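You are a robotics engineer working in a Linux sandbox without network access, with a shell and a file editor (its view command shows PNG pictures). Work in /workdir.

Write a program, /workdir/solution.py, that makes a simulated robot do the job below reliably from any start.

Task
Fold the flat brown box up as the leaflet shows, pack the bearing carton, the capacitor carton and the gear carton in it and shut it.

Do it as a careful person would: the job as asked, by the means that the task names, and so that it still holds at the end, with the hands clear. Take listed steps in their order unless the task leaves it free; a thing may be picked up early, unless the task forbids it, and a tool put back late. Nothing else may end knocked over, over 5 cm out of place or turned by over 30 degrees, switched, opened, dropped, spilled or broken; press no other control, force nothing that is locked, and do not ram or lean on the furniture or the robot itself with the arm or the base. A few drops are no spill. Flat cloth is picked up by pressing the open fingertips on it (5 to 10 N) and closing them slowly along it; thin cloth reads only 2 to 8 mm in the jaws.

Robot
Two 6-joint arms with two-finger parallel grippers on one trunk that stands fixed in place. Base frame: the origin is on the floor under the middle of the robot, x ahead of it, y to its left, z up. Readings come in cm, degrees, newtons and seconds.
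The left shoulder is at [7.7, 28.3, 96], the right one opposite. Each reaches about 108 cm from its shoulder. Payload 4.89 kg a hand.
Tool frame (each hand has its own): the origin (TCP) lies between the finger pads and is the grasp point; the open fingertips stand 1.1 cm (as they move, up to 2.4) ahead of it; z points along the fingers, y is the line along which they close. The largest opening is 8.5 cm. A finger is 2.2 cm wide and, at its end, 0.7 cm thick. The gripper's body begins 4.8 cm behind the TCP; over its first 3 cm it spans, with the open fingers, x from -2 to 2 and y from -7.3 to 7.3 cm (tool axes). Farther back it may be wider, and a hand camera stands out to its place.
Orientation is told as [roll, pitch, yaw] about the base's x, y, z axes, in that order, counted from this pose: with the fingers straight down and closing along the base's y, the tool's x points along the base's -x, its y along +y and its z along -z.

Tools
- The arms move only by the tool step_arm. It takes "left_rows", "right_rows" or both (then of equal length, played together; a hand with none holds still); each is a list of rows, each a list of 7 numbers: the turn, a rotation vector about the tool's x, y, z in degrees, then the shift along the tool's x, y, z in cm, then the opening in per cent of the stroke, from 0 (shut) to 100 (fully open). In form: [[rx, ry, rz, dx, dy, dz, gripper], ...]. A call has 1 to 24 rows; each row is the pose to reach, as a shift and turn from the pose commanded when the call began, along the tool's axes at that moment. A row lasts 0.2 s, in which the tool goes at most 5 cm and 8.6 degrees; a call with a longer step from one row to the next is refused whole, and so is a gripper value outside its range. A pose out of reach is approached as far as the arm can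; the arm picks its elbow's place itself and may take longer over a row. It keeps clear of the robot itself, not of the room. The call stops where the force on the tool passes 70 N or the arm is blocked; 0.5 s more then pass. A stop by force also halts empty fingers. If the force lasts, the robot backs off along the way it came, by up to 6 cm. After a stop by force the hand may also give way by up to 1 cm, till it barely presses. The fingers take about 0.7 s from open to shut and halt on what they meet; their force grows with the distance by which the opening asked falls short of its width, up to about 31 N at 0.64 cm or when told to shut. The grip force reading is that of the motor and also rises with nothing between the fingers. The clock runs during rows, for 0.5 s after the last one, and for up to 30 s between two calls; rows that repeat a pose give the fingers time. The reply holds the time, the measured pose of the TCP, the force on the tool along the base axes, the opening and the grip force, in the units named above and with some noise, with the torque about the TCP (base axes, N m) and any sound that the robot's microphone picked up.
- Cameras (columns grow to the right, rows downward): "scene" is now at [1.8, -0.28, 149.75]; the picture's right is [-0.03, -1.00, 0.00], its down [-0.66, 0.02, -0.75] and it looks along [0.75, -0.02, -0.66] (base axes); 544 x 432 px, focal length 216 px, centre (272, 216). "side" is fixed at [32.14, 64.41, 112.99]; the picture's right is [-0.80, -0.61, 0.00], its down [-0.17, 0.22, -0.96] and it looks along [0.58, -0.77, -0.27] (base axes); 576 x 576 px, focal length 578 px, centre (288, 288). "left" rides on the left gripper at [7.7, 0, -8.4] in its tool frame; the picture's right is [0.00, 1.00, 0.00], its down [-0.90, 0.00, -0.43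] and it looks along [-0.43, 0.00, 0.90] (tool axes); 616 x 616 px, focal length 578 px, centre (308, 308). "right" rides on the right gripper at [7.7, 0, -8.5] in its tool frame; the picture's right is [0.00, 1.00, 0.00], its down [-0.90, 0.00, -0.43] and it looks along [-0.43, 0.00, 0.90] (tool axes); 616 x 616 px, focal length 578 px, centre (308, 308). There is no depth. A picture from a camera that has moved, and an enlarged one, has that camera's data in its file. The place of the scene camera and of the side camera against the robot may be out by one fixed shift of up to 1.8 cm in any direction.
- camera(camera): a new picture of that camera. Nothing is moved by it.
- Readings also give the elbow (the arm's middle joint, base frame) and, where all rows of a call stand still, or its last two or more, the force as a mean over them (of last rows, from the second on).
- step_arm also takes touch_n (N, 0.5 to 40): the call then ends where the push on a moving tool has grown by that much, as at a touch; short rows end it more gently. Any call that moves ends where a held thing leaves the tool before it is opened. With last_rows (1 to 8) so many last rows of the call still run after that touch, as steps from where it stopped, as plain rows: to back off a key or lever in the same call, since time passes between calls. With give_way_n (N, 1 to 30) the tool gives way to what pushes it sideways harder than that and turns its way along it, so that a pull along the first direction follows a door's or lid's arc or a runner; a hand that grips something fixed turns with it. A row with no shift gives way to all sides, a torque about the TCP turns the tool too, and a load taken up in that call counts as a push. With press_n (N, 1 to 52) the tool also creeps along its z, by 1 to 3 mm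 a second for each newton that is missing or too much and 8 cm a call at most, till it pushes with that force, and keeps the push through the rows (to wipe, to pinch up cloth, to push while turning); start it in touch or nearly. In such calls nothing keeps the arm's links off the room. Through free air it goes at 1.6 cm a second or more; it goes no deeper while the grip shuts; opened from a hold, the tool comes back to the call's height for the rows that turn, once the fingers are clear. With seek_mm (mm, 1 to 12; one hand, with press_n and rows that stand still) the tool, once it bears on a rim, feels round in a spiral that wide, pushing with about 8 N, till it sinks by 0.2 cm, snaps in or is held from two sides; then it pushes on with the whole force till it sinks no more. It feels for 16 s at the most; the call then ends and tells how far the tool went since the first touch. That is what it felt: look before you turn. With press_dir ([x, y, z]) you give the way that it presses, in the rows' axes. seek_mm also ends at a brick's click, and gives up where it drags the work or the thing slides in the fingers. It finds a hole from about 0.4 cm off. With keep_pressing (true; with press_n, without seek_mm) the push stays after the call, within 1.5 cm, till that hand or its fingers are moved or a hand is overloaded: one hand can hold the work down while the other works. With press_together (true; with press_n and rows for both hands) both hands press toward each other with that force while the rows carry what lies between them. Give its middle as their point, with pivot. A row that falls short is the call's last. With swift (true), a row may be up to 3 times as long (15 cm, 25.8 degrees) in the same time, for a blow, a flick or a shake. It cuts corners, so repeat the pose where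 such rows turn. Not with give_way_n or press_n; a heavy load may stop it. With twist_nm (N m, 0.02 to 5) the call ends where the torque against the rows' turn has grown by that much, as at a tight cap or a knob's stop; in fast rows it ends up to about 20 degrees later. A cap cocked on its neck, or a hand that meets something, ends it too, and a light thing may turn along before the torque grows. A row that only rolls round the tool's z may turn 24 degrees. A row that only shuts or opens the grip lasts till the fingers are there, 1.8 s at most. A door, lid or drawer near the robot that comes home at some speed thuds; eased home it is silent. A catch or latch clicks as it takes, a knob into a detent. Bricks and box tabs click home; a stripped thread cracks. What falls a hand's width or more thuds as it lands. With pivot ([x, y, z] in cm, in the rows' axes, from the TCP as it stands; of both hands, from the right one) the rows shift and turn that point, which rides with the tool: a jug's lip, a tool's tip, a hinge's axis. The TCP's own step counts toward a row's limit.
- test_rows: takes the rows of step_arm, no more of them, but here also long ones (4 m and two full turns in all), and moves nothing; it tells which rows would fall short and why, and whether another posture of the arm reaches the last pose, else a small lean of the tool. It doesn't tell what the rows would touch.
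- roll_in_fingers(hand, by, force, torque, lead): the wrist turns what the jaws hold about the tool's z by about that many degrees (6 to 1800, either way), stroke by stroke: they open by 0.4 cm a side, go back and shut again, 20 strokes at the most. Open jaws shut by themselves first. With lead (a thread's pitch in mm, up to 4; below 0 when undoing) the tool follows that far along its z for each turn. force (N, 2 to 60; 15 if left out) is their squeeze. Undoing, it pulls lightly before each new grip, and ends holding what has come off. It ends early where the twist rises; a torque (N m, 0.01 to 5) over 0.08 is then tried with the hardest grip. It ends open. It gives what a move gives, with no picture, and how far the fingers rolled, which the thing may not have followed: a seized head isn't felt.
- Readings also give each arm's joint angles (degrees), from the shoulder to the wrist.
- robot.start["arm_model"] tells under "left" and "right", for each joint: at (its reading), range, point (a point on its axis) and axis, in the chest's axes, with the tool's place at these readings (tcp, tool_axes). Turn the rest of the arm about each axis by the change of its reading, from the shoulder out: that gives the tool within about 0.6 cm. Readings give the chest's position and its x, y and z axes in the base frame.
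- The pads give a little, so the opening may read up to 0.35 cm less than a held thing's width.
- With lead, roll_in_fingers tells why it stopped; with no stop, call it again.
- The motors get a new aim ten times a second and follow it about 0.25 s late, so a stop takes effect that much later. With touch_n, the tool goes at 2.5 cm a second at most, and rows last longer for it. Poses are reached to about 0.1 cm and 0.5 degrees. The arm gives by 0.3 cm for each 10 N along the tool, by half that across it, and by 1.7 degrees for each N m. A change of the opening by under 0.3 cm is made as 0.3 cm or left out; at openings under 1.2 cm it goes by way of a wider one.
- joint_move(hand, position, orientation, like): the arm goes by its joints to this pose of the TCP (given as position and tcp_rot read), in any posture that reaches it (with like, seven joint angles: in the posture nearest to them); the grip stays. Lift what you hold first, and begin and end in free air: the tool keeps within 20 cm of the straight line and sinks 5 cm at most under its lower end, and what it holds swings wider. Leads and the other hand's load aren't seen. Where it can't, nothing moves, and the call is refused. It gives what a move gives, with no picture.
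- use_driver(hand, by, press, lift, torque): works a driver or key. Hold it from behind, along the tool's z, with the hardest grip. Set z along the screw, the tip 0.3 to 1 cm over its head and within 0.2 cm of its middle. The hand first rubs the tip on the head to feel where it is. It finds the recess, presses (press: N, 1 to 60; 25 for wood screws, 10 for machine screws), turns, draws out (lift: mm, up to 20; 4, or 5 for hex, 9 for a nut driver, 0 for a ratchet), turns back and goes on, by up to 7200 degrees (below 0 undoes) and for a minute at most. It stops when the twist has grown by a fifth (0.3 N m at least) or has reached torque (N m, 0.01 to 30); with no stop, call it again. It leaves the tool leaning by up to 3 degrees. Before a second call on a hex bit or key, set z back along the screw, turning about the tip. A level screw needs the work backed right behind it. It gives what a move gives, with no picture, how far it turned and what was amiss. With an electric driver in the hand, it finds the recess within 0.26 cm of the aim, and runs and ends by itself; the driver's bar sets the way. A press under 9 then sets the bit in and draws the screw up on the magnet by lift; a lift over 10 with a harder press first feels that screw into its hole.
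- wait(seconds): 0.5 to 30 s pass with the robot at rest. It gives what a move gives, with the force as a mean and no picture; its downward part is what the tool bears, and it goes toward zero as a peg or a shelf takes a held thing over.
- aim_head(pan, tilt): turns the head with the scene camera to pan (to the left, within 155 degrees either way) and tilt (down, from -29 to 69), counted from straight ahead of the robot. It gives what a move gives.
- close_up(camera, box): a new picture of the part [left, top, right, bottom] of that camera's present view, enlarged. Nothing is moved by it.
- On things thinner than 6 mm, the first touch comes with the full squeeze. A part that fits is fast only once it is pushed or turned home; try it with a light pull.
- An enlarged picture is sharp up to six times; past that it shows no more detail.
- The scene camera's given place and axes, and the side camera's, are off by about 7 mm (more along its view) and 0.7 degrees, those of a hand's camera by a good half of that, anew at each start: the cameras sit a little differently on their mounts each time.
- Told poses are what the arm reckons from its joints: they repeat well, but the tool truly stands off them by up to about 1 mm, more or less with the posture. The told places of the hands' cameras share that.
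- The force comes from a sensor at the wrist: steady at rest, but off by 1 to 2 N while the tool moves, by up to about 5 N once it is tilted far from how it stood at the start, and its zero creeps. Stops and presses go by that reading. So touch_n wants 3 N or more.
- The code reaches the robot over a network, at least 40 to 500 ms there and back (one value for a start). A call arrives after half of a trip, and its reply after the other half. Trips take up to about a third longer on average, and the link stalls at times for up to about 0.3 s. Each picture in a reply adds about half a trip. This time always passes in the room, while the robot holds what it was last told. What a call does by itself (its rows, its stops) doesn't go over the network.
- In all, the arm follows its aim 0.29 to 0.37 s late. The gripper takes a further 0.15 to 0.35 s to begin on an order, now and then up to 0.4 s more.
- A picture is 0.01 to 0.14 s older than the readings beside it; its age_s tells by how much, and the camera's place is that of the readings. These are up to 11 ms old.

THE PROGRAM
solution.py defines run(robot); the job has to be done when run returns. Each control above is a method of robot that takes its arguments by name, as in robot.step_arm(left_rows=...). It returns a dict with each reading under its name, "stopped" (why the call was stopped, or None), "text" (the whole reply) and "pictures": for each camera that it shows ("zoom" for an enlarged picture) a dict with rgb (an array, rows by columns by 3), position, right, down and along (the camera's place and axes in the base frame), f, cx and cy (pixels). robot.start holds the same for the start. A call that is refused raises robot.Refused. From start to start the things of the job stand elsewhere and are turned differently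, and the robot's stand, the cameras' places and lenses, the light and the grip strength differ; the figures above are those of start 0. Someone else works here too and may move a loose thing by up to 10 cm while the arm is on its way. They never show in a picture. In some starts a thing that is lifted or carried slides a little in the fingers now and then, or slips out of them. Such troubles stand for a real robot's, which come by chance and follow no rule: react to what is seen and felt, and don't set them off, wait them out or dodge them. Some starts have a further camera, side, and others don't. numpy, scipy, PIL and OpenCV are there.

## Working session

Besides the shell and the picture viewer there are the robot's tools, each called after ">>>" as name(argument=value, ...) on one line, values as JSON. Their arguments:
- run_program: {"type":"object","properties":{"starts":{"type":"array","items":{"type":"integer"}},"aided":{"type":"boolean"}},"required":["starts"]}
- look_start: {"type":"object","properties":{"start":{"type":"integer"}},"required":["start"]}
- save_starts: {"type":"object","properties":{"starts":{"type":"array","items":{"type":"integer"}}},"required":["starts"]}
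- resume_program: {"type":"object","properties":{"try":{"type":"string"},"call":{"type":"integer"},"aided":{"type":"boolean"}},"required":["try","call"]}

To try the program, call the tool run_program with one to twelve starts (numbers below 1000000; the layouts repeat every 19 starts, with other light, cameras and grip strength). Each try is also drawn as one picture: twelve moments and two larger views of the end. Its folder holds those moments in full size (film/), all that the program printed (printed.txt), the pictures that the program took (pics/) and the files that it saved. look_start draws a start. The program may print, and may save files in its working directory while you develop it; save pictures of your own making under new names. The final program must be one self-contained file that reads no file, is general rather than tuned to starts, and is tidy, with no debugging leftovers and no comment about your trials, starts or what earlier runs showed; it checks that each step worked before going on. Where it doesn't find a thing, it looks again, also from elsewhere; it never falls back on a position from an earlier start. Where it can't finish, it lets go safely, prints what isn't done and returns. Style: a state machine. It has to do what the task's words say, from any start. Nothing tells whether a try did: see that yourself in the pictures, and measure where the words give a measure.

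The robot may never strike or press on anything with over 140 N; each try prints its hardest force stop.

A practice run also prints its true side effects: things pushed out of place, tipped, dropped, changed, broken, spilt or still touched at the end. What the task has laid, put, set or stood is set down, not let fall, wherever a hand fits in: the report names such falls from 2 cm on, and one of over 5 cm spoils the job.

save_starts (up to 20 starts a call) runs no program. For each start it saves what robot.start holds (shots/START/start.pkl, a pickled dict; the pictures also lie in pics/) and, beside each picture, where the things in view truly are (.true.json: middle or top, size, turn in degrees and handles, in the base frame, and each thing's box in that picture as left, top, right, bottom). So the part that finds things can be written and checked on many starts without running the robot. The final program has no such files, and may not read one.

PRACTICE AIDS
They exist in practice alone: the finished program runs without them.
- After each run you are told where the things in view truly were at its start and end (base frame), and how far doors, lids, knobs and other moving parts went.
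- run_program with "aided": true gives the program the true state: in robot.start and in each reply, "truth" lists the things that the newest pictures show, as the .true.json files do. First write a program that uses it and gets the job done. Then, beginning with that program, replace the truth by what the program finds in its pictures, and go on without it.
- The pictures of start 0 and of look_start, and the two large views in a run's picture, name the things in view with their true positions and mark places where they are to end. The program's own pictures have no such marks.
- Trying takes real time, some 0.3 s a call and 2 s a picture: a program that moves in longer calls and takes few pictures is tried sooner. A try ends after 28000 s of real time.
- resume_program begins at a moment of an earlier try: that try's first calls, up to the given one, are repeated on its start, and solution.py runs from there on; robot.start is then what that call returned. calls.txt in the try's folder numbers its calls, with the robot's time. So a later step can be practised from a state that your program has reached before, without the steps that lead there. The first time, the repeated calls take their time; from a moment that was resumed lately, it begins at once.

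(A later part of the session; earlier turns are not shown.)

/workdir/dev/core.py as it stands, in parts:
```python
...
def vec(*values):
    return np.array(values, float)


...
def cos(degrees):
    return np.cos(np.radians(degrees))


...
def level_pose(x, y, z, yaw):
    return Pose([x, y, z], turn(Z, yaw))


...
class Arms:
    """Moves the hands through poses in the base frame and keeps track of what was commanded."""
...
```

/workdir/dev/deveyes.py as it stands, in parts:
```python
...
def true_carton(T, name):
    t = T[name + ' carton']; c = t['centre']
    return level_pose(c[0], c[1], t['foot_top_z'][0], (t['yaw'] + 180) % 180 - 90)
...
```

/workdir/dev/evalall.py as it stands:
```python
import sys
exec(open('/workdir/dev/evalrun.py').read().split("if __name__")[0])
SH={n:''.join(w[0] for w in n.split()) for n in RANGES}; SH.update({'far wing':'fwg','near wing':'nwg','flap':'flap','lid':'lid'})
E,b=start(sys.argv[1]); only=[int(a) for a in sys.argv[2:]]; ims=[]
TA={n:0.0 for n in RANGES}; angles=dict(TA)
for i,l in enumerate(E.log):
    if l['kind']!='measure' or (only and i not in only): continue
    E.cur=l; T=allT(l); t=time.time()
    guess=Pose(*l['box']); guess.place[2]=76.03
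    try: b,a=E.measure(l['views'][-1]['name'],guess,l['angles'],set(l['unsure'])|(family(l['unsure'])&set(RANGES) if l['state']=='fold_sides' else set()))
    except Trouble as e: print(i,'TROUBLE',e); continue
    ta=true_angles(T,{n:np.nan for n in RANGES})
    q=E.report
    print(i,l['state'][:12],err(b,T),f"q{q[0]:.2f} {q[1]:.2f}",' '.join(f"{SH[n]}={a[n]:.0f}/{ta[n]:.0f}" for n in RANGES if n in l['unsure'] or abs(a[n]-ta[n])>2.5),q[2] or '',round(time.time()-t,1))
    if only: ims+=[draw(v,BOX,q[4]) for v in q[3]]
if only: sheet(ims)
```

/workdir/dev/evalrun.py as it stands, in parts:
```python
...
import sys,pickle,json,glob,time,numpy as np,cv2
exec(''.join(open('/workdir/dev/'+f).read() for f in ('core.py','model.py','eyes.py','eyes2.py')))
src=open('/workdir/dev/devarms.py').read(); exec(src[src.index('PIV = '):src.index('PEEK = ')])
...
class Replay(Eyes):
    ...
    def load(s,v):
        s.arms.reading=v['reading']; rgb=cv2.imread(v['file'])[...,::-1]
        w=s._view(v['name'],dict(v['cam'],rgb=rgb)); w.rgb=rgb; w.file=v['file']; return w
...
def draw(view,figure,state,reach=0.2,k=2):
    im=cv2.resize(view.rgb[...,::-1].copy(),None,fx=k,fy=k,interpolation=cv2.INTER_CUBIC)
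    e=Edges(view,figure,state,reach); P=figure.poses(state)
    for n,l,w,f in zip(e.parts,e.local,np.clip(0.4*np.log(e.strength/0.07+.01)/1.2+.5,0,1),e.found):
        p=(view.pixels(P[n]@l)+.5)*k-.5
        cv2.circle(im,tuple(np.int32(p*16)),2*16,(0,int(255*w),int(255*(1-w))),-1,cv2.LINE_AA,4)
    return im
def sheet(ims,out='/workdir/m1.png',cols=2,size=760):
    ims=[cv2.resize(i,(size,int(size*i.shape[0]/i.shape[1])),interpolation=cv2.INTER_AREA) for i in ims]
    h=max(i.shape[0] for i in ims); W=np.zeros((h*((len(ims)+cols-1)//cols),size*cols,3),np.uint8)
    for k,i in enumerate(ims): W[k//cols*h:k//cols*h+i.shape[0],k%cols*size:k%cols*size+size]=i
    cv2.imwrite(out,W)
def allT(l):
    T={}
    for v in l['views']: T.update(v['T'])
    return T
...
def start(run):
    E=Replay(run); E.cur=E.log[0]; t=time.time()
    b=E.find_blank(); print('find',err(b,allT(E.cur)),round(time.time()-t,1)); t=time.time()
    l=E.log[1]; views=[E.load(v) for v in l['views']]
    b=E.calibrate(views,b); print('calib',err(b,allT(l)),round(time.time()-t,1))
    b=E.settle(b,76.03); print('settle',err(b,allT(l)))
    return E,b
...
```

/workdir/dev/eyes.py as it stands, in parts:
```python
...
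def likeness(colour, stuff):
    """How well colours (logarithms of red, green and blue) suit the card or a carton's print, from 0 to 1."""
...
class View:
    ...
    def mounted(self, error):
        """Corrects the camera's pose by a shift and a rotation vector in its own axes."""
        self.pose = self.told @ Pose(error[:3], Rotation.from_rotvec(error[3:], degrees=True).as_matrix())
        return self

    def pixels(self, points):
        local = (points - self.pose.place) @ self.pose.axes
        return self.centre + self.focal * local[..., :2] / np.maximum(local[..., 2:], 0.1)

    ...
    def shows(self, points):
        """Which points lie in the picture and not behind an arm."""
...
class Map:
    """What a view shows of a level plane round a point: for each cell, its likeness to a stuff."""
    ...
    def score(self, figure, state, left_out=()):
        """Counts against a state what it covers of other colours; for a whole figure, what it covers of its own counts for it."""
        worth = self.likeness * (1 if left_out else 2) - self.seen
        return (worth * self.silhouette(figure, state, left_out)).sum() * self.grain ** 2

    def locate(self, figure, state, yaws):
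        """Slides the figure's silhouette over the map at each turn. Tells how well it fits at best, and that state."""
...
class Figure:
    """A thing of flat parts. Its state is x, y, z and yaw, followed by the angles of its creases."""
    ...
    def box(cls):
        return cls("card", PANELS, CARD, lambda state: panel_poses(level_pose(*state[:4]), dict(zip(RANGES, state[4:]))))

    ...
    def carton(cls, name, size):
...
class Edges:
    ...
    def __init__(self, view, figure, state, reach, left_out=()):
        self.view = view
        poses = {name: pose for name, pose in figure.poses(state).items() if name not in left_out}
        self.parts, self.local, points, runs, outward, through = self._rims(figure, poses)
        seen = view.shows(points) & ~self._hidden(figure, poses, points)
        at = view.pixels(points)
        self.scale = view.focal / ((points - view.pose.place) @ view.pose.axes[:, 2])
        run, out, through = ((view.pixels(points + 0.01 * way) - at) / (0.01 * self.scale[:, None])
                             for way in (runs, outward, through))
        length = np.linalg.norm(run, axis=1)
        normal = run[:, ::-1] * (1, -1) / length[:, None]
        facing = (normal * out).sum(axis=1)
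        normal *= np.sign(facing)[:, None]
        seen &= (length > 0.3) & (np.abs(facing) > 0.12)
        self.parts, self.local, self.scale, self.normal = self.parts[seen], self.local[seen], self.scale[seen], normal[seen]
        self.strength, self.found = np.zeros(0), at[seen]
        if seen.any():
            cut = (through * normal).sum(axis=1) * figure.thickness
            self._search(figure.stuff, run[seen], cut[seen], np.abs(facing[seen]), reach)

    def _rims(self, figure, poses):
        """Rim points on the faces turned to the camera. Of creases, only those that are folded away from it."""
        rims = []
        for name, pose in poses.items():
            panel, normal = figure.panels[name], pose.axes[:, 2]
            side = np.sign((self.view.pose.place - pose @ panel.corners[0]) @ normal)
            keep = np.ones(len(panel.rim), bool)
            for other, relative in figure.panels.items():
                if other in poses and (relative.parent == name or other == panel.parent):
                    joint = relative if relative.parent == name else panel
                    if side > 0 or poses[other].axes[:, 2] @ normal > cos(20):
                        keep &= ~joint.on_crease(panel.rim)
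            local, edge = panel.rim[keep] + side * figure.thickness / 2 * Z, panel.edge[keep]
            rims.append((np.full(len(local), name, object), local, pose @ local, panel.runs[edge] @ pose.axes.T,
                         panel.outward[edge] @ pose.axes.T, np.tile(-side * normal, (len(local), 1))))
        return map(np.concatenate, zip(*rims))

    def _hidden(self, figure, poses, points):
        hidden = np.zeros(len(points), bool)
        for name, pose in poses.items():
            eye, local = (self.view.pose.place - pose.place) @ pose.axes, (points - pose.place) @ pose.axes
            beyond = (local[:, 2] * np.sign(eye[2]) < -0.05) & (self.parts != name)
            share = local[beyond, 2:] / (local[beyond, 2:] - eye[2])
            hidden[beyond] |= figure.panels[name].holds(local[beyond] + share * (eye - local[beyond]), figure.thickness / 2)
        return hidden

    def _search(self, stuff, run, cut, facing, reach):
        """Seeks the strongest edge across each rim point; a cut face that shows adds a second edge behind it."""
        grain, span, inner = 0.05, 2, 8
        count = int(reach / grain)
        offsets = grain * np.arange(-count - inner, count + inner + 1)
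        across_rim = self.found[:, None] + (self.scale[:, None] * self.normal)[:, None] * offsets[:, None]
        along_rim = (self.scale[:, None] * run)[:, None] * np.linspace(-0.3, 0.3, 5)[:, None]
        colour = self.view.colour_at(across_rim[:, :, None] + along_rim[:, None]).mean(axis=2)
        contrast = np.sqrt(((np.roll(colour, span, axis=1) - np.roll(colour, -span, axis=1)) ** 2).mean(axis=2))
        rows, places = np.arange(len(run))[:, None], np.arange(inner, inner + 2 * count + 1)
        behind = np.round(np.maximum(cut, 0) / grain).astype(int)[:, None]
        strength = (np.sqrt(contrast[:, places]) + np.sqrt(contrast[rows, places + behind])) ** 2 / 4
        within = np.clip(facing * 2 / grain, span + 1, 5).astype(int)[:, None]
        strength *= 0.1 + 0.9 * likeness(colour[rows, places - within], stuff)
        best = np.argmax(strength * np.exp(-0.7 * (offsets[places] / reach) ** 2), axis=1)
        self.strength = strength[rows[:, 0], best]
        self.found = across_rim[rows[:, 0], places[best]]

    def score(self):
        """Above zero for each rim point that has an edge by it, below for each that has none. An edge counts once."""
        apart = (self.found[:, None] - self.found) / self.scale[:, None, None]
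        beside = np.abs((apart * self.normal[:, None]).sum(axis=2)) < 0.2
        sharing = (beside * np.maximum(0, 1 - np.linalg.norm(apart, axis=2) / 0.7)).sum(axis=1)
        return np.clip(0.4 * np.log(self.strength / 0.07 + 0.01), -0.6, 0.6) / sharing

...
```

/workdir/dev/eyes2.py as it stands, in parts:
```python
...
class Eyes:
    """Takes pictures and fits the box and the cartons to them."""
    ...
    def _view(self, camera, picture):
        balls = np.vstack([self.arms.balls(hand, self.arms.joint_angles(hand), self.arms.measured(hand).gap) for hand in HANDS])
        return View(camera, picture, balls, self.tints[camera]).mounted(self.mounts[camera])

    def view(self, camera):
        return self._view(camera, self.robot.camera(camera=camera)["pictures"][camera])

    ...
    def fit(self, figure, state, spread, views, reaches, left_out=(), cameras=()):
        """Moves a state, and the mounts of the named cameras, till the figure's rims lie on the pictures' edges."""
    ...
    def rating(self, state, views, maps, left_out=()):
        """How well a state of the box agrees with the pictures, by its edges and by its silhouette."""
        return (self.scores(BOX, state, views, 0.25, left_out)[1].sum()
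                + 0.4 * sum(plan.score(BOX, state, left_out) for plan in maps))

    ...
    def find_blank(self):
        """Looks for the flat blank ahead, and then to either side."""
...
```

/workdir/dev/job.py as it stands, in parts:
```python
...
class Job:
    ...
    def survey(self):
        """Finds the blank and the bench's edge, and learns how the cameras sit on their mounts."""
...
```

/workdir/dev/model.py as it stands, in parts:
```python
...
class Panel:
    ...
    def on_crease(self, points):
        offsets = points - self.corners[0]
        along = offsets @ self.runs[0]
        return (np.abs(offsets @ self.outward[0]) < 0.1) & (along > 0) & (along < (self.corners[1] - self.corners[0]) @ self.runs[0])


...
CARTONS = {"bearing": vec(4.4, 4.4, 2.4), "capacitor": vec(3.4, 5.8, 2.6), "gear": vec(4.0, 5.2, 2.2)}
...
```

```bash
cd /workdir/dev; python3 - <<'E'
s=open('eyes.py').read()
old=s[s.index("    def _rims(self"):s.index("    def _hidden(")]
new='''    def _rims(self, figure, poses):
        """Rim points on the faces turned to the camera. Of creases, only those that stand out as a ridge."""
        sides = {name: np.sign((self.view.pose.place - pose @ figure.panels[name].corners[0]) @ pose.axes[:, 2])
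                 for name, pose in poses.items()}
        rims = []
        for name, pose in poses.items():
            panel, normal, side = figure.panels[name], pose.axes[:, 2], sides[name]
            keep = np.ones(len(panel.rim), bool)
            for other in poses:
                if name == figure.panels[other].parent or other == panel.parent:
                    if side > 0 or (sides[other] < 0 and poses[other].axes[:, 2] @ normal > cos(30)):
                        keep &= ~(panel if other == panel.parent else figure.panels[other]).on_crease(panel.rim)
            local, edge = panel.rim[keep] + side * figure.thickness / 2 * Z, panel.edge[keep]
            rims.append((np.full(len(local), name, object), local, pose @ local, panel.runs[edge] @ pose.axes.T,
                         panel.outward[edge] @ pose.axes.T, np.tile(-side * normal, (len(local), 1))))
        return map(np.concatenate, zip(*rims))

'''
s=s.replace(old,new)
s=s.replace("seen &= (length > 0.3) & (np.abs(facing) > 0.12)","seen &= length > 0.3")
s=s.replace("normal *= np.sign(facing)[:, None]","normal *= np.where(facing < 0, -1, 1)[:, None]")
s=s.replace('''        within = np.clip(facing * 2 / grain, span + 1, 5).astype(int)[:, None]
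''','''        within = np.where((facing < 0.12) & (cut > 0), -3, np.clip(facing * 2 / grain, 3, 5)).astype(int)[:, None]
''')
open('eyes.py','w').write(s)
s=open('eyes2.py').read()
s=s.replace("+ 0.4 * sum(plan","+ sum(plan")
open('eyes2.py','w').write(s)
E
python3 evalall.py 029_start17 | cut -c1-150 | tail -n +8 | grep -v -E "^(3[0-9]|1[789]|20)";python3 evalall.py 029_start5 | cut -c1-170 | tail -15 | head -12
```

```text
3 place_blank [0.01 0.16 0.03] -0.16 q0.52 0.51   0.2
4 fold_sides [0.02 0.09 0.03] -0.16 q0.41 0.49 ns=17/18  3.5
5 fold_sides [-0.03  0.1   0.03]  0.07 q0.47 0.49 ns=89/88  3.6
6 fold_sides [-0.02  0.12  0.03] -0.22 q0.37 0.49 fs=19/19  3.3
7 fold_sides [-0.07  0.12  0.03] -0.15 q0.48 0.47 fs=86/87  3.4
8 fold_front_e [-0.03  0.13  0.03] -0.22 q0.49 0.47 ns=90/89 nfe=91/91  2.2
9 fold_front_e [0.   0.13 0.03] -0.18 q0.46 0.46 fs=87/87 ffe=91/91  2.0
10 raise_front_ [-0.01  0.13  0.03] -0.15 q0.36 0.44 iw=16/nan  0.9
11 raise_front_ [-0.03  0.12  0.03] -0.19 q0.43 0.47 fw=4/0 iw=2/21  0.2
12 raise_front_ [-0.01  0.16  0.03] -0.18 q0.41 0.44 fw=50/48 iw=48/50  2.0
13 lock_front_w [-0.05  0.13  0.03] -0.04 q0.39 0.35 fw=90/90 iw=179/179  5.3
14 fold_back_ea [-0.    0.12  0.03] -0.03 q0.38 0.38 fs=89/88 fbe=92/91  3.7
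15 fold_back_ea [-0.02  0.06  0.03] -0.08 q0.38 0.37 ns=93/88 nbe=94/92  4.2
16 fold_lid_edg [-0.02  0.06  0.03]  0.08 q0.22 0.29 fw=94/52 iw=181/107 flap=-0/0  1.2
21 fold_lid_edg [-0.01  0.05  0.03]  0.05 q0.38 0.44 flap=23/20  0.6
22 fold_lid_edg [-0.11  0.08  0.03]  0.20 q0.43 0.42 flap=60/58  0.7
23 fold_lid_edg [-0.09  0.02  0.03]  0.19 q0.34 0.41 nwg=20/20  0.7
24 fold_lid_edg [0.   0.02 0.03] -0.12 q0.39 0.41 nwg=91/91  0.7
25 fold_lid_edg [-0.07  0.04  0.03]  0.19 q0.32 0.43 fwg=16/18  0.7
26 fold_lid_edg [-0.04  0.01  0.03] -0.02 q0.41 0.41 fwg=89/89  0.7
27 raise_back_w [0.02 0.01 0.03]  0.08 q0.31 0.33 fw=51/43 iw=109/125 bw=33/nan lid=1/-1 ffe=90/87  4.6
28 raise_back_w [-0.07  0.05  0.03] -0.13 q0.15 0.37 iw=125/107 ffe=90/87  7.7
29 raise_back_w [0.03 0.05 0.03]  0.29 q0.28 0.33 fw=41/35 iw=108/128 bw=36/nan lid=2/-2  4.8
13 fold_sides [-0.03 -0.1   0.03]  0.27 q0.44 0.52 ns=17/18  3.9
14 fold_sides [ 0.01 -0.1   0.03]  0.14 q0.50 0.51 ns=89/88  3.0
15 fold_sides [-0.02 -0.09  0.03]  0.17 q0.42 0.53 fs=17/19  3.5
16 fold_sides [-0.05 -0.07  0.03]  0.27 q0.51 0.50 fs=85/86  3.0
17 fold_front_e [-0.05 -0.07  0.03]  0.20 q0.50 0.49 ns=89/88 nfe=91/91  1.2
18 fold_front_e [-0.01 -0.05  0.03] -0.09 q0.50 0.49 fs=86/86 ffe=92/92  1.6
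19 raise_front_ [-0.01 -0.03  0.03] -0.13 q0.36 0.47 iw=-1/nan  0.9
20 raise_front_ [-0.02 -0.14  0.03] -0.06 q0.52 0.52   0.2
21 raise_front_ [-0.03 -0.09  0.03] -0.15 q0.39 0.47 iw=22/nan  0.9
22 raise_front_ [-0.02 -0.08  0.03]  0.29 q0.44 0.50 fw=4/0 iw=3/21  0.2
23 raise_front_ [ 0.02 -0.06  0.03]  0.12 q0.44 0.47 fw=50/48 iw=46/48  2.7
24 lock_front_w [-0.01 -0.04  0.03] -0.08 q0.50 0.49 fw=59/51 iw=84/90 ffe=91/89  3.6
```

```bash
cd /workdir/dev; cat > t2.py <<'E'
exec(open('/workdir/dev/evalrun.py').read().split("if __name__")[0])
EDGE={0:63,1:58,2:63,3:58,4:48,5:43,6:53,7:53,8:53,9:48,10:58,11:48,12:53,13:63,14:58,15:63,16:58,17:63,18:48}
ims=[]
for s in range(19):
    st=pickle.load(open(f'/workdir/shots/{s}/start.pkl','rb'))
    class R: start=st
    E=Eyes(R,Arms(R)); v=E._view('scene',st['pictures']['scene'])
    d=json.load(open(f'/workdir/shots/{s}/pics/000_scene.true.json')); T={t['name']:t for t in (d if isinstance(d,list) else d['things'])}
    b=T.get('flat brown box',T.get('flat brown box inside'))['centre']
    m=Map(v,'card',vec(b[0],b[1]-7,76),34,0.5)
    ok=m.seen&(cv2.dilate(m.likeness,np.ones((3,3)))<0.3)
    prof=np.array([np.median(c[k],0) if k.sum()>5 else [np.nan]*3 for c,k in zip(m.colour,ok)])
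    x=m.cells[:,0,0]; i=np.searchsorted(x,EDGE[s])
    print(s,np.int32(np.nan_to_num(100*(prof[i-12:i+17:2,0]-prof[i+6,0]))))
E
python3 t2.py
```

```text
0 [-65 -65 -71 -70 -70 -58 -50 -34  -1   0  -2  -2  -3  -2  -4]
1 [-76 -88 -75 -77 -75 -60 -52 -35  -4   0   5   7  11  21  19]
2 [-55 -71 -86 -36 -26 -19   1   0  -2   0   0   5   4  -1   0]
3 [-71 -74 -81 -68 -53 -44 -11   0   2   0   2   3   3   2   2]
4 [-34 -41 -59 -65 -58 -33 -27   1   1   0   7  11   7  -1  -5]
5 [-51 -38 -34 -50 -49 -22 -18   3   3   0  -1   0   0  -2   0]
6 [-72 -81 -79 -75 -62 -52 -35 -10 -10   0   3   4   8   8   8]
7 [-91 -97 -85 -70 -44 -35  -8   1  -1   0   0   1   0  12  14]
8 [-76 -61 -47 -38 -10  -2  -4  -2  -2   0  -5  -6   5   6  -1]
9 [ -56  -64  -82  -93 -100  -89  -57  -45   -5    0    0   -2    0    0    0]
10 [-71 -71 -76 -70 -42 -38 -10  12  -4   0   0 -10 -10 -11 -11]
11 [-17 -20 -34 -52 -58 -49 -35 -19  -1   0   0   4   4  11  13]
12 [-106 -105  -97  -93  -88  -48  -39  -13   -1    0    0    0    1    1   -2]
13 [-57 -56 -56 -41 -33 -27   0   1   1   0   2   3   4   3   9]
14 [-71 -77 -61 -44 -37  -2   1   3   1   0   0   0   0 -12  -8]
15 [-78 -62 -50 -42 -36  -4   6   4   2   0   0  -2  -5  -4  -7]
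16 [ -86 -105  -95  -72  -78  -57  -49  -41   -5    0    0   -1   -1   -3   -4]
17 [-94 -98 -97 -78 -55 -50 -22  -4   2   0  -7 -10 -11   1 -10]
18 [-56 -59 -60 -78 -88 -84 -66 -59  -3   0  -3  -8 -15 -19 -12]
```

```bash
cd /workdir/dev; cat >> eyes2.py <<'E'

    def find_bench_edge(self, box):
        """How far ahead the bench begins: where its top, followed toward the robot, changes its shade."""
        plan = Map(self.survey[0].mounted(self.mounts["scene"]), "card", box @ vec(0, -7, 0), 34, 0.5)
        bare = plan.seen & (cv2.dilate(plan.likeness, np.ones((3, 3))) < 0.3)
        rows = [(cells[0, 0], np.median(colour[free], axis=0)) for cells, colour, free in zip(plan.cells, plan.colour, bare)
                if free.sum() > 10 and cells[0, 0] < box.place[0]][::-1]
        for (_, top), (x, shade), (_, beyond) in zip(rows, rows[4:], rows[6:]):
            if min(np.abs(shade - top).max(), np.abs(beyond - top).max()) > 0.22:
                return x + 0.25
        return box.place[0] - 12

    # ------------------------------------------------------------ the cartons

    def find_carton(self, name, view, middle, half, nearest):
        """The carton within half of a point and no nearer than that, on whichever face it lies, or None."""
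        def map_round(point, half, grain):
            plan = Map(view, name, point, half, grain)
            plan.likeness = cv2.morphologyEx(plan.likeness, cv2.MORPH_CLOSE, np.ones((int(1 / grain),) * 2))
            plan.likeness[plan.cells[..., 0] < nearest] = 0
            return plan

        match, rough = map_round(middle, half, 0.33).locate(Figure.carton(name, CARTONS[name]), vec(*middle, 0), range(-90, 90, 15))
        plan, fits = map_round(rough[:3], 9, 0.2), []
        for turns in range(3):
            size = np.roll(CARTONS[name], turns)
            size[:2].sort()
            figure = Figure.carton(name, size)
            state = self.fit(figure, plan.locate(figure, rough, range(-90, 90, 6))[1], vec(1, 1, 0.3, 8), [view], (0.7, 0.4, 0.25, 0.2))
            scores = self.scores(figure, state, [view], 0.12)[1]
            fits.append((scores.sum() + plan.score(figure, state) + 3 * (turns == 0), scores.mean(), state, size))
        _, quality, state, size = max(fits, key=lambda fit: fit[0])
        self.report = match, [round(fit[0], 1) for fit in fits], quality, state, size  #DEV
        if match < 0.45 or quality < 0.15:
            return None
        symmetry = 90 if size[0] == size[1] else 180
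        return Carton(level_pose(*state[:3], (state[3] + symmetry / 2) % symmetry - symmetry / 2), size)
E
cat >> model.py <<'E'


class Carton:
    """Where a carton's underside is, and its width, length and height as it lies."""

    def __init__(self, pose, size):
        self.pose, self.size = pose, size
E
cat > t3.py <<'E'
exec(open('/workdir/dev/evalrun.py').read().split("if __name__")[0])
ims=[]
for run in ('029_start17','029_start5'):
    E,b=start(run); print('edge',E.find_bench_edge(b))
    T0=allT(E.log[0])
    for i,j in ((0,0),(1,0),(1,1),(1,2),(1,4),(13,1),(14,1),(21,1)):
        v=E.load(E.log[i]['views'][j])
        for n in CARTONS:
            t=true_carton(T0,n); t0=time.time()
            if not v.shows(t.place[None]+Z)[0]: continue
            c=E.find_carton(n,v,(b@vec(18,-8,0)) if j==0 else t.place+vec(3,-4,0),40 if j==0 else 14,45)
            r=E.report
            print(i,j,n[:4],'NONE' if c is None else f'{c.pose.place-t.place} {(c.pose.yaw-t.yaw+45)%90-45:.1f} {c.size}',f'm{r[0]:.2f} q{r[2]:.2f}',np.array(r[1]),round(time.time()-t0,1))
            im=draw(v,Figure.carton(n,r[4]),r[3],k=4); p=np.int32(4*v.pixels(t.place+Z)); h=int(4*5*v.focal/np.linalg.norm(t.place-v.pose.place))
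            im=np.pad(im,((h,h),(h,h),(0,0))); ims.append(im[p[1]:p[1]+2*h,p[0]:p[0]+2*h])
sheet(ims,cols=7,size=220)
E
python3 t3.py | grep -v -E "^ |^find|^calib|^settle"
```

```text
edge 62.97397821608503
0 0 bear NONE m0.63 q0.01 [19.6  4.3  4.3] 0.1
0 0 capa NONE m0.60 q-0.09 [ 13.9 -19.2   9.7] 0.1
0 0 gear NONE m0.73 q0.08 [30.4  1.7 10.6] 0.1
1 0 bear [-0.06 -0.12 -0.01] -2.2 [4.4 4.4 2.4] m0.73 q0.15 [38.2 22.1 22.1] 0.1
1 0 capa NONE m0.66 q0.15 [35.6 -8.4 23.9] 0.1
1 0 gear NONE m0.71 q0.12 [34.   7.4 14.5] 0.1
1 1 bear NONE m0.51 q-0.01 [19.8 16.7 16.7] 0.1
1 1 capa [-0.22  0.04 -0.07] -4.4 [3.4 5.8 2.6] m0.67 q0.22 [50.6  6.4 31. ] 0.1
1 1 gear NONE m0.51 q0.06 [ 16.7 -15.3  -4.3] 0.1
1 2 bear NONE m0.70 q0.12 [39.7 10.6 10.6] 0.1
1 2 capa NONE m0.69 q0.14 [39.4 -1.9 29.1] 0.1
1 2 gear [-0.19 -0.08 -0.05] -1.2 [4.  5.2 2.2] m0.76 q0.28 [66.7 20.4 38.4] 0.1
13 1 capa NONE m0.43 q0.30 [32.1 11.3 27.4] 0.1
13 1 gear NONE m0.39 q-0.02 [15.9  5.4 10.4] 0.1
21 1 capa NONE m0.54 q0.02 [20.3  0.5 17.1] 0.1
edge 51.37956443481881
0 0 bear NONE m0.68 q0.07 [26.6 15.4 15.4] 0.1
0 0 capa NONE m0.73 q0.09 [29.4  0.  19.4] 0.1
0 0 gear NONE m0.69 q0.11 [29.2  6.2 19.3] 0.1
1 0 bear [ 0.03 -0.2   0.03] -3.7 [4.4 4.4 2.4] m0.72 q0.19 [40.5 26.  26. ] 0.1
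1 0 capa [-0.01 -0.01  0.01] 0.7 [3.4 5.8 2.6] m0.79 q0.18 [40.3  3.4 27. ] 0.1
1 0 gear NONE m0.75 q0.13 [35.5 14.1 25.6] 0.1
1 1 gear NONE m0.45 q-0.09 [10.3  0.1  2.5] 0.1
1 2 capa NONE m0.63 q0.11 [ 38.  -12.1  18.9] 0.1
1 2 gear NONE m0.51 q-0.05 [  5.1 -21.4 -17.1] 0.1
```

View /workdir/m1.png

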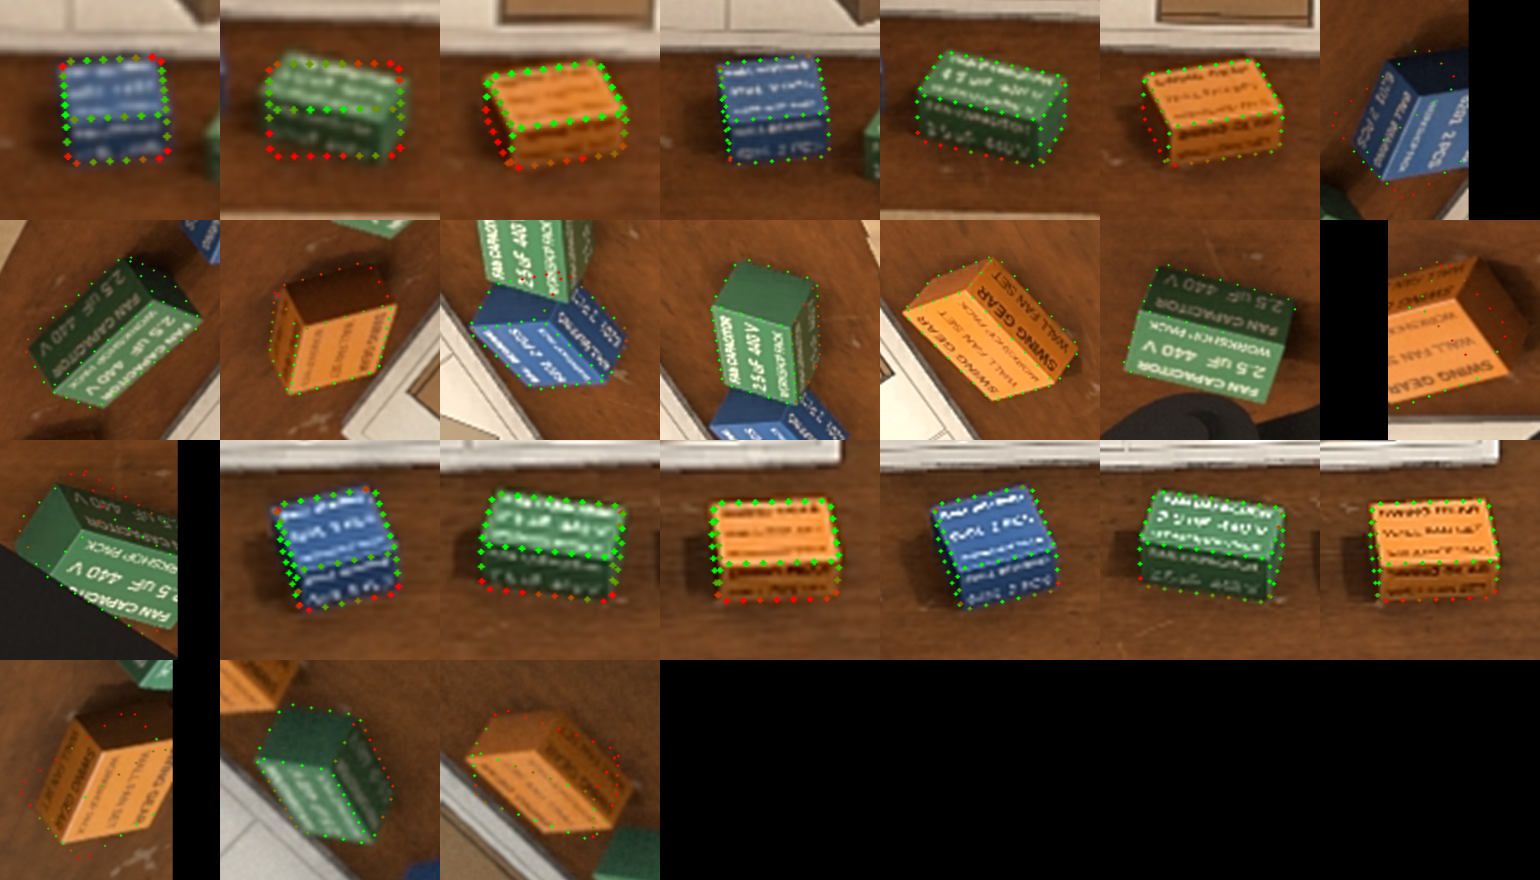

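```bash
cd /workdir/dev; python3 - <<'E'
s=open('eyes2.py').read()
old=s[s.index("        rows = [(cells[0, 0]"):s.index("        return box.place[0] - 12")]
new='''        rows = [k for k in range(len(bare)) if bare[k].sum() > 10 and plan.cells[k, 0, 0] < box.place[0]][::-1]
        shades = np.array([np.median(plan.colour[k, bare[k]], axis=0) for k in rows])
        for k in range(8, len(rows) - 2):
            if np.abs(shades[k:k + 3] - np.median(shades[k - 8:k - 1], axis=0)).max(axis=1).min() > 0.22:
                return plan.cells[rows[k], 0, 0] + 0.25
'''
s=s.replace(old,new)
s=s.replace('''            scores = self.scores(figure, state, [view], 0.12)[1]
            fits.append((scores.sum() + plan.score(figure, state) + 3 * (turns == 0), scores.mean(), state, size))''','''            parts, scores = self.scores(figure, state, [view])
            outlined = (scores[parts == "top"] > 0).sum() / len(figure.panels["top"].rim)
            fits.append((scores.sum() + plan.score(figure, state) + 3 * (turns == 0), outlined, state, size))''')
s=s.replace("_, quality, state, size = max(fits","_, outlined, state, size = max(fits").replace("for fit in fits], quality, state, size","for fit in fits], outlined, state, size")
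s=s.replace("if match < 0.45 or quality < 0.15:","if match < 0.35 or outlined < 0.7:")
open('eyes2.py','w').write(s)
E
python3 t3.py | grep -v -E "^ |^find|^calib|^settle"
```

```text
edge 62.97397821608503
0 0 bear [ 0.05 -0.09 -0.02] -5.2 [4.4 4.4 2.4] m0.63 q0.79 [20.   4.9  4.9] 0.1
0 0 capa NONE m0.60 q0.58 [ 14.4 -19.2  10.3] 0.1
0 0 gear [-0.21 -0.06 -0.01] -2.7 [4.  5.2 2.2] m0.73 q1.00 [30.9  2.2 11.6] 0.1
1 0 bear [-0.06 -0.12 -0.01] -2.2 [4.4 4.4 2.4] m0.73 q0.96 [38.5 22.3 22.3] 0.1
1 0 capa [-0.2   0.02  0.01] 2.7 [3.4 5.8 2.6] m0.66 q1.00 [36.5 -8.1 24. ] 0.1
1 0 gear [-0.17  0.01 -0.01] -2.7 [4.  5.2 2.2] m0.71 q1.00 [34.2  7.8 14.5] 0.1
1 1 bear NONE m0.51 q0.50 [20.1 17.3 17.3] 0.1
1 1 capa [-0.22  0.04 -0.07] -4.4 [3.4 5.8 2.6] m0.67 q1.00 [51.2  6.5 31.3] 0.1
1 1 gear [-0.19  0.07 -0.12] 3.9 [4.  5.2 2.2] m0.51 q1.00 [ 17.3 -15.2  -4.3] 0.1
1 2 bear [-0.1  -0.23 -0.02] 6.2 [4.4 4.4 2.4] m0.70 q0.92 [39.7 10.9 10.9] 0.1
1 2 capa [-0.08 -0.2  -0.05] -0.6 [3.4 5.8 2.6] m0.69 q1.00 [39.4 -1.5 29.2] 0.1
1 2 gear [-0.19 -0.08 -0.05] -1.2 [4.  5.2 2.2] m0.76 q1.00 [66.8 20.8 38.6] 0.1
13 1 capa NONE m0.43 q0.46 [32.3 11.3 27.4] 0.1
13 1 gear NONE m0.39 q0.33 [16.   5.9 10.5] 0.1
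21 1 capa NONE m0.54 q0.58 [20.3  0.9 17.3] 0.1
edge 51.37956443481881
0 0 bear [-0.   -0.2   0.01] -5.5 [4.4 4.4 2.4] m0.68 q0.92 [26.9 15.7 15.7] 0.1
0 0 capa [ 0.01  0.03 -0.01] 3.3 [3.4 5.8 2.6] m0.73 q0.96 [29.5  0.8 19.7] 0.1
0 0 gear [ 0.03 -0.05 -0.02] -2.1 [4.  5.2 2.2] m0.69 q1.00 [29.1  6.4 19.8] 0.1
1 0 bear [ 0.03 -0.2   0.03] -3.7 [4.4 4.4 2.4] m0.72 q0.96 [40.6 26.2 26.2] 0.1
1 0 capa [-0.01 -0.01  0.01] 0.7 [3.4 5.8 2.6] m0.79 q1.00 [40.7  3.9 27.4] 0.1
1 0 gear [-0.02 -0.05 -0.01] -1.4 [4.  5.2 2.2] m0.75 q1.00 [35.5 14.2 25.8] 0.1
1 1 gear NONE m0.45 q0.33 [10.3  0.2  2.7] 0.1
1 2 capa [-0.06 -0.15 -0.04] -3.1 [3.4 5.8 2.6] m0.63 q0.79 [ 38.  -11.8  19.4] 0.1
1 2 gear NONE m0.51 q0.67 [  5.1 -20.9 -16.7] 0.1
```

```bash
cd /workdir/dev; cat > t1.py <<'E'
exec(open('/workdir/dev/evalrun.py').read().split("if __name__")[0])
E,box=start('029_start5')
plan = Map(E.survey[0].mounted(E.mounts["scene"]), "card", box @ vec(0, -7, 0), 34, 0.5)
bare = plan.seen & (cv2.dilate(plan.likeness, np.ones((3, 3))) < 0.3)
rows = [k for k in range(len(bare)) if bare[k].sum() > 10 and plan.cells[k, 0, 0] < box.place[0]][::-1]
for k in rows[:34:2]: print(round(plan.cells[k,0,0],1),bare[k].sum(),np.median(plan.colour[k, bare[k]], axis=0))
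sheet([E.survey[0].rgb[...,::-1].copy()],cols=1,size=544)
E
python3 t1.py | tail -17
```

```text
55.1 30 [4.85 4.42 3.91]
54.1 29 [4.92 4.5  4.01]
53.1 28 [4.85 4.41 3.87]
52.1 28 [4.84 4.4  3.9 ]
51.1 27 [4.73 4.24 3.62]
50.1 32 [4.7  4.2  3.58]
49.1 33 [4.66 4.18 3.55]
48.1 33 [4.68 4.18 3.56]
47.1 32 [4.64 4.15 3.52]
46.1 32 [4.63 4.15 3.54]
45.1 32 [4.63 4.14 3.52]
44.1 32 [4.66 4.17 3.53]
43.1 39 [4.64 4.16 3.58]
42.1 50 [4.34 3.86 3.2 ]
41.1 30 [4.09 3.62 3.09]
40.1 40 [3.84 3.54 3.16]
39.1 33 [4.13 3.75 3.36]
```

View /workdir/m1.png

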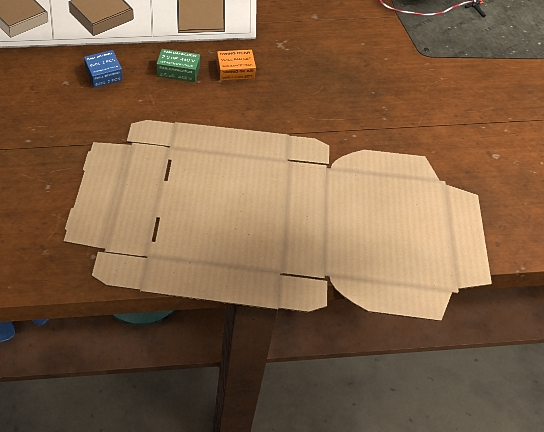

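```bash
cd /workdir/dev; python3 - <<'E'
s=open('eyes2.py').read()
old=s[s.index("        rows = [k for k in range(len(bare))"):s.index("        return box.place[0] - 12")]
new='''        for row in range(len(bare) // 2, 3, -1):
            columns = bare[row - 3:row + 4].all(axis=0)
            if columns.sum() > 10:
                nearer, farther = (np.median(plan.colour[first:first + 3, columns], axis=0) for first in (row - 3, row + 1))
                if np.abs(np.median(farther - nearer, axis=0)).max() > 0.2:
                    return plan.cells[row, 0, 0] - 0.7
'''
s=s.replace(old,new)
open('eyes2.py','w').write(s)
s=open('t2.py').read()
s=s[:s.index("    m=Map")]+'''    E.survey=[v]; T2=T.get('flat brown box',T.get('flat brown box inside'))
    class Rb:
        start=st
    E.face=lambda p:None; E.close_up=lambda p,h:v
    bx=E.find_blank()
    print(s,round(E.find_bench_edge(level_pose(b[0],b[1],76,T2['yaw']-180))-EDGE[s],1),bx.place-vec(*b),round((bx.yaw-T2['yaw'])%360-180,1))
'''
open('t2.py','w').write(s)
E
python3 t3.py | grep edge; python3 t2.py | paste - - | cut -c1-110
```

```text
edge 63.02397821608503
edge 42.92956443481881
     locate 0.8759671 [ 82.6   0.6  76.  -18. ]	0 1.5 [0.34 0.24 1.24] -0.2
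     locate 0.91124165 [71.2 -3.  80.   6. ]	1 1.5 [-0.5   2.39  2.01] 0.8
     locate 0.8832554 [ 79.   -0.6  76.  -12. ]	2 -0.1 [-1.21  0.95  1.16] -0.0
     locate 0.9187103 [73.  -2.4 76.   6. ]	3 0.3 [-1.99  1.21  1.84] 1.0
     locate 0.9143929 [66.4  3.6 76.   0. ]	4 0.5 [ 1.04 -1.   -1.04] 0.1
     locate 0.91952485 [ 56.2 -10.8  76.  -15. ]	5 0.4 [-0.28 -0.16  1.05] -0.4
     locate 0.9623545 [69.4  4.8 76.  18. ]	6 0.6 [ 0.18 -1.33  0.18] -0.1
     locate 0.9584433 [ 69.4   6.   76.  -21. ]	7 -0.1 [-0.04  1.71 -0.33] -0.2
     locate 0.9572211 [69.4  4.8 76.  -9. ]	8 -2.1 [-2.41  0.72  0.16] 0.8
     locate 0.9545893 [62.8 11.4 76.   9. ]	9 1.7 [ 1.44 -0.3   0.38] -1.1
     locate 0.95762503 [ 74.2 -11.4  76.   -3. ]	10 0.1 [-0.44 -1.3   0.58] -0.6
     locate 0.9377148 [68.8 -1.8 76.   6. ]	11 1.3 [ 0.05 -2.42  1.5 ] 1.0
     locate 0.9802196 [65.8  3.6 76.   0. ]	12 1.3 [-0.48  1.83  1.18] 1.0
     locate 0.8852453 [79.6 -6.6 76.   9. ]	13 -0.4 [-0.98  1.78  0.56] 0.5
     locate 0.90513885 [68.8  5.4 76.   6. ]	14 -1.5 [-1.48 -0.74 -0.66] 0.7
     locate 0.8641745 [75.4 12.6 76.  -6. ]	15 -1.2 [-1.56 -1.95  0.14] -0.9
     locate 0.9409314 [73.6 12.6 76.  15. ]	16 1.7 [0.63 0.64 1.13] -0.1
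     locate 0.9337939 [78.4  7.8 76.   0. ]	17 0.0 [-0.86 -1.86  0.92] -0.4
     locate 0.9361492 [70. -6. 76.  6.]	18 1.5 [1.51 1.77 0.05] 0.1
```

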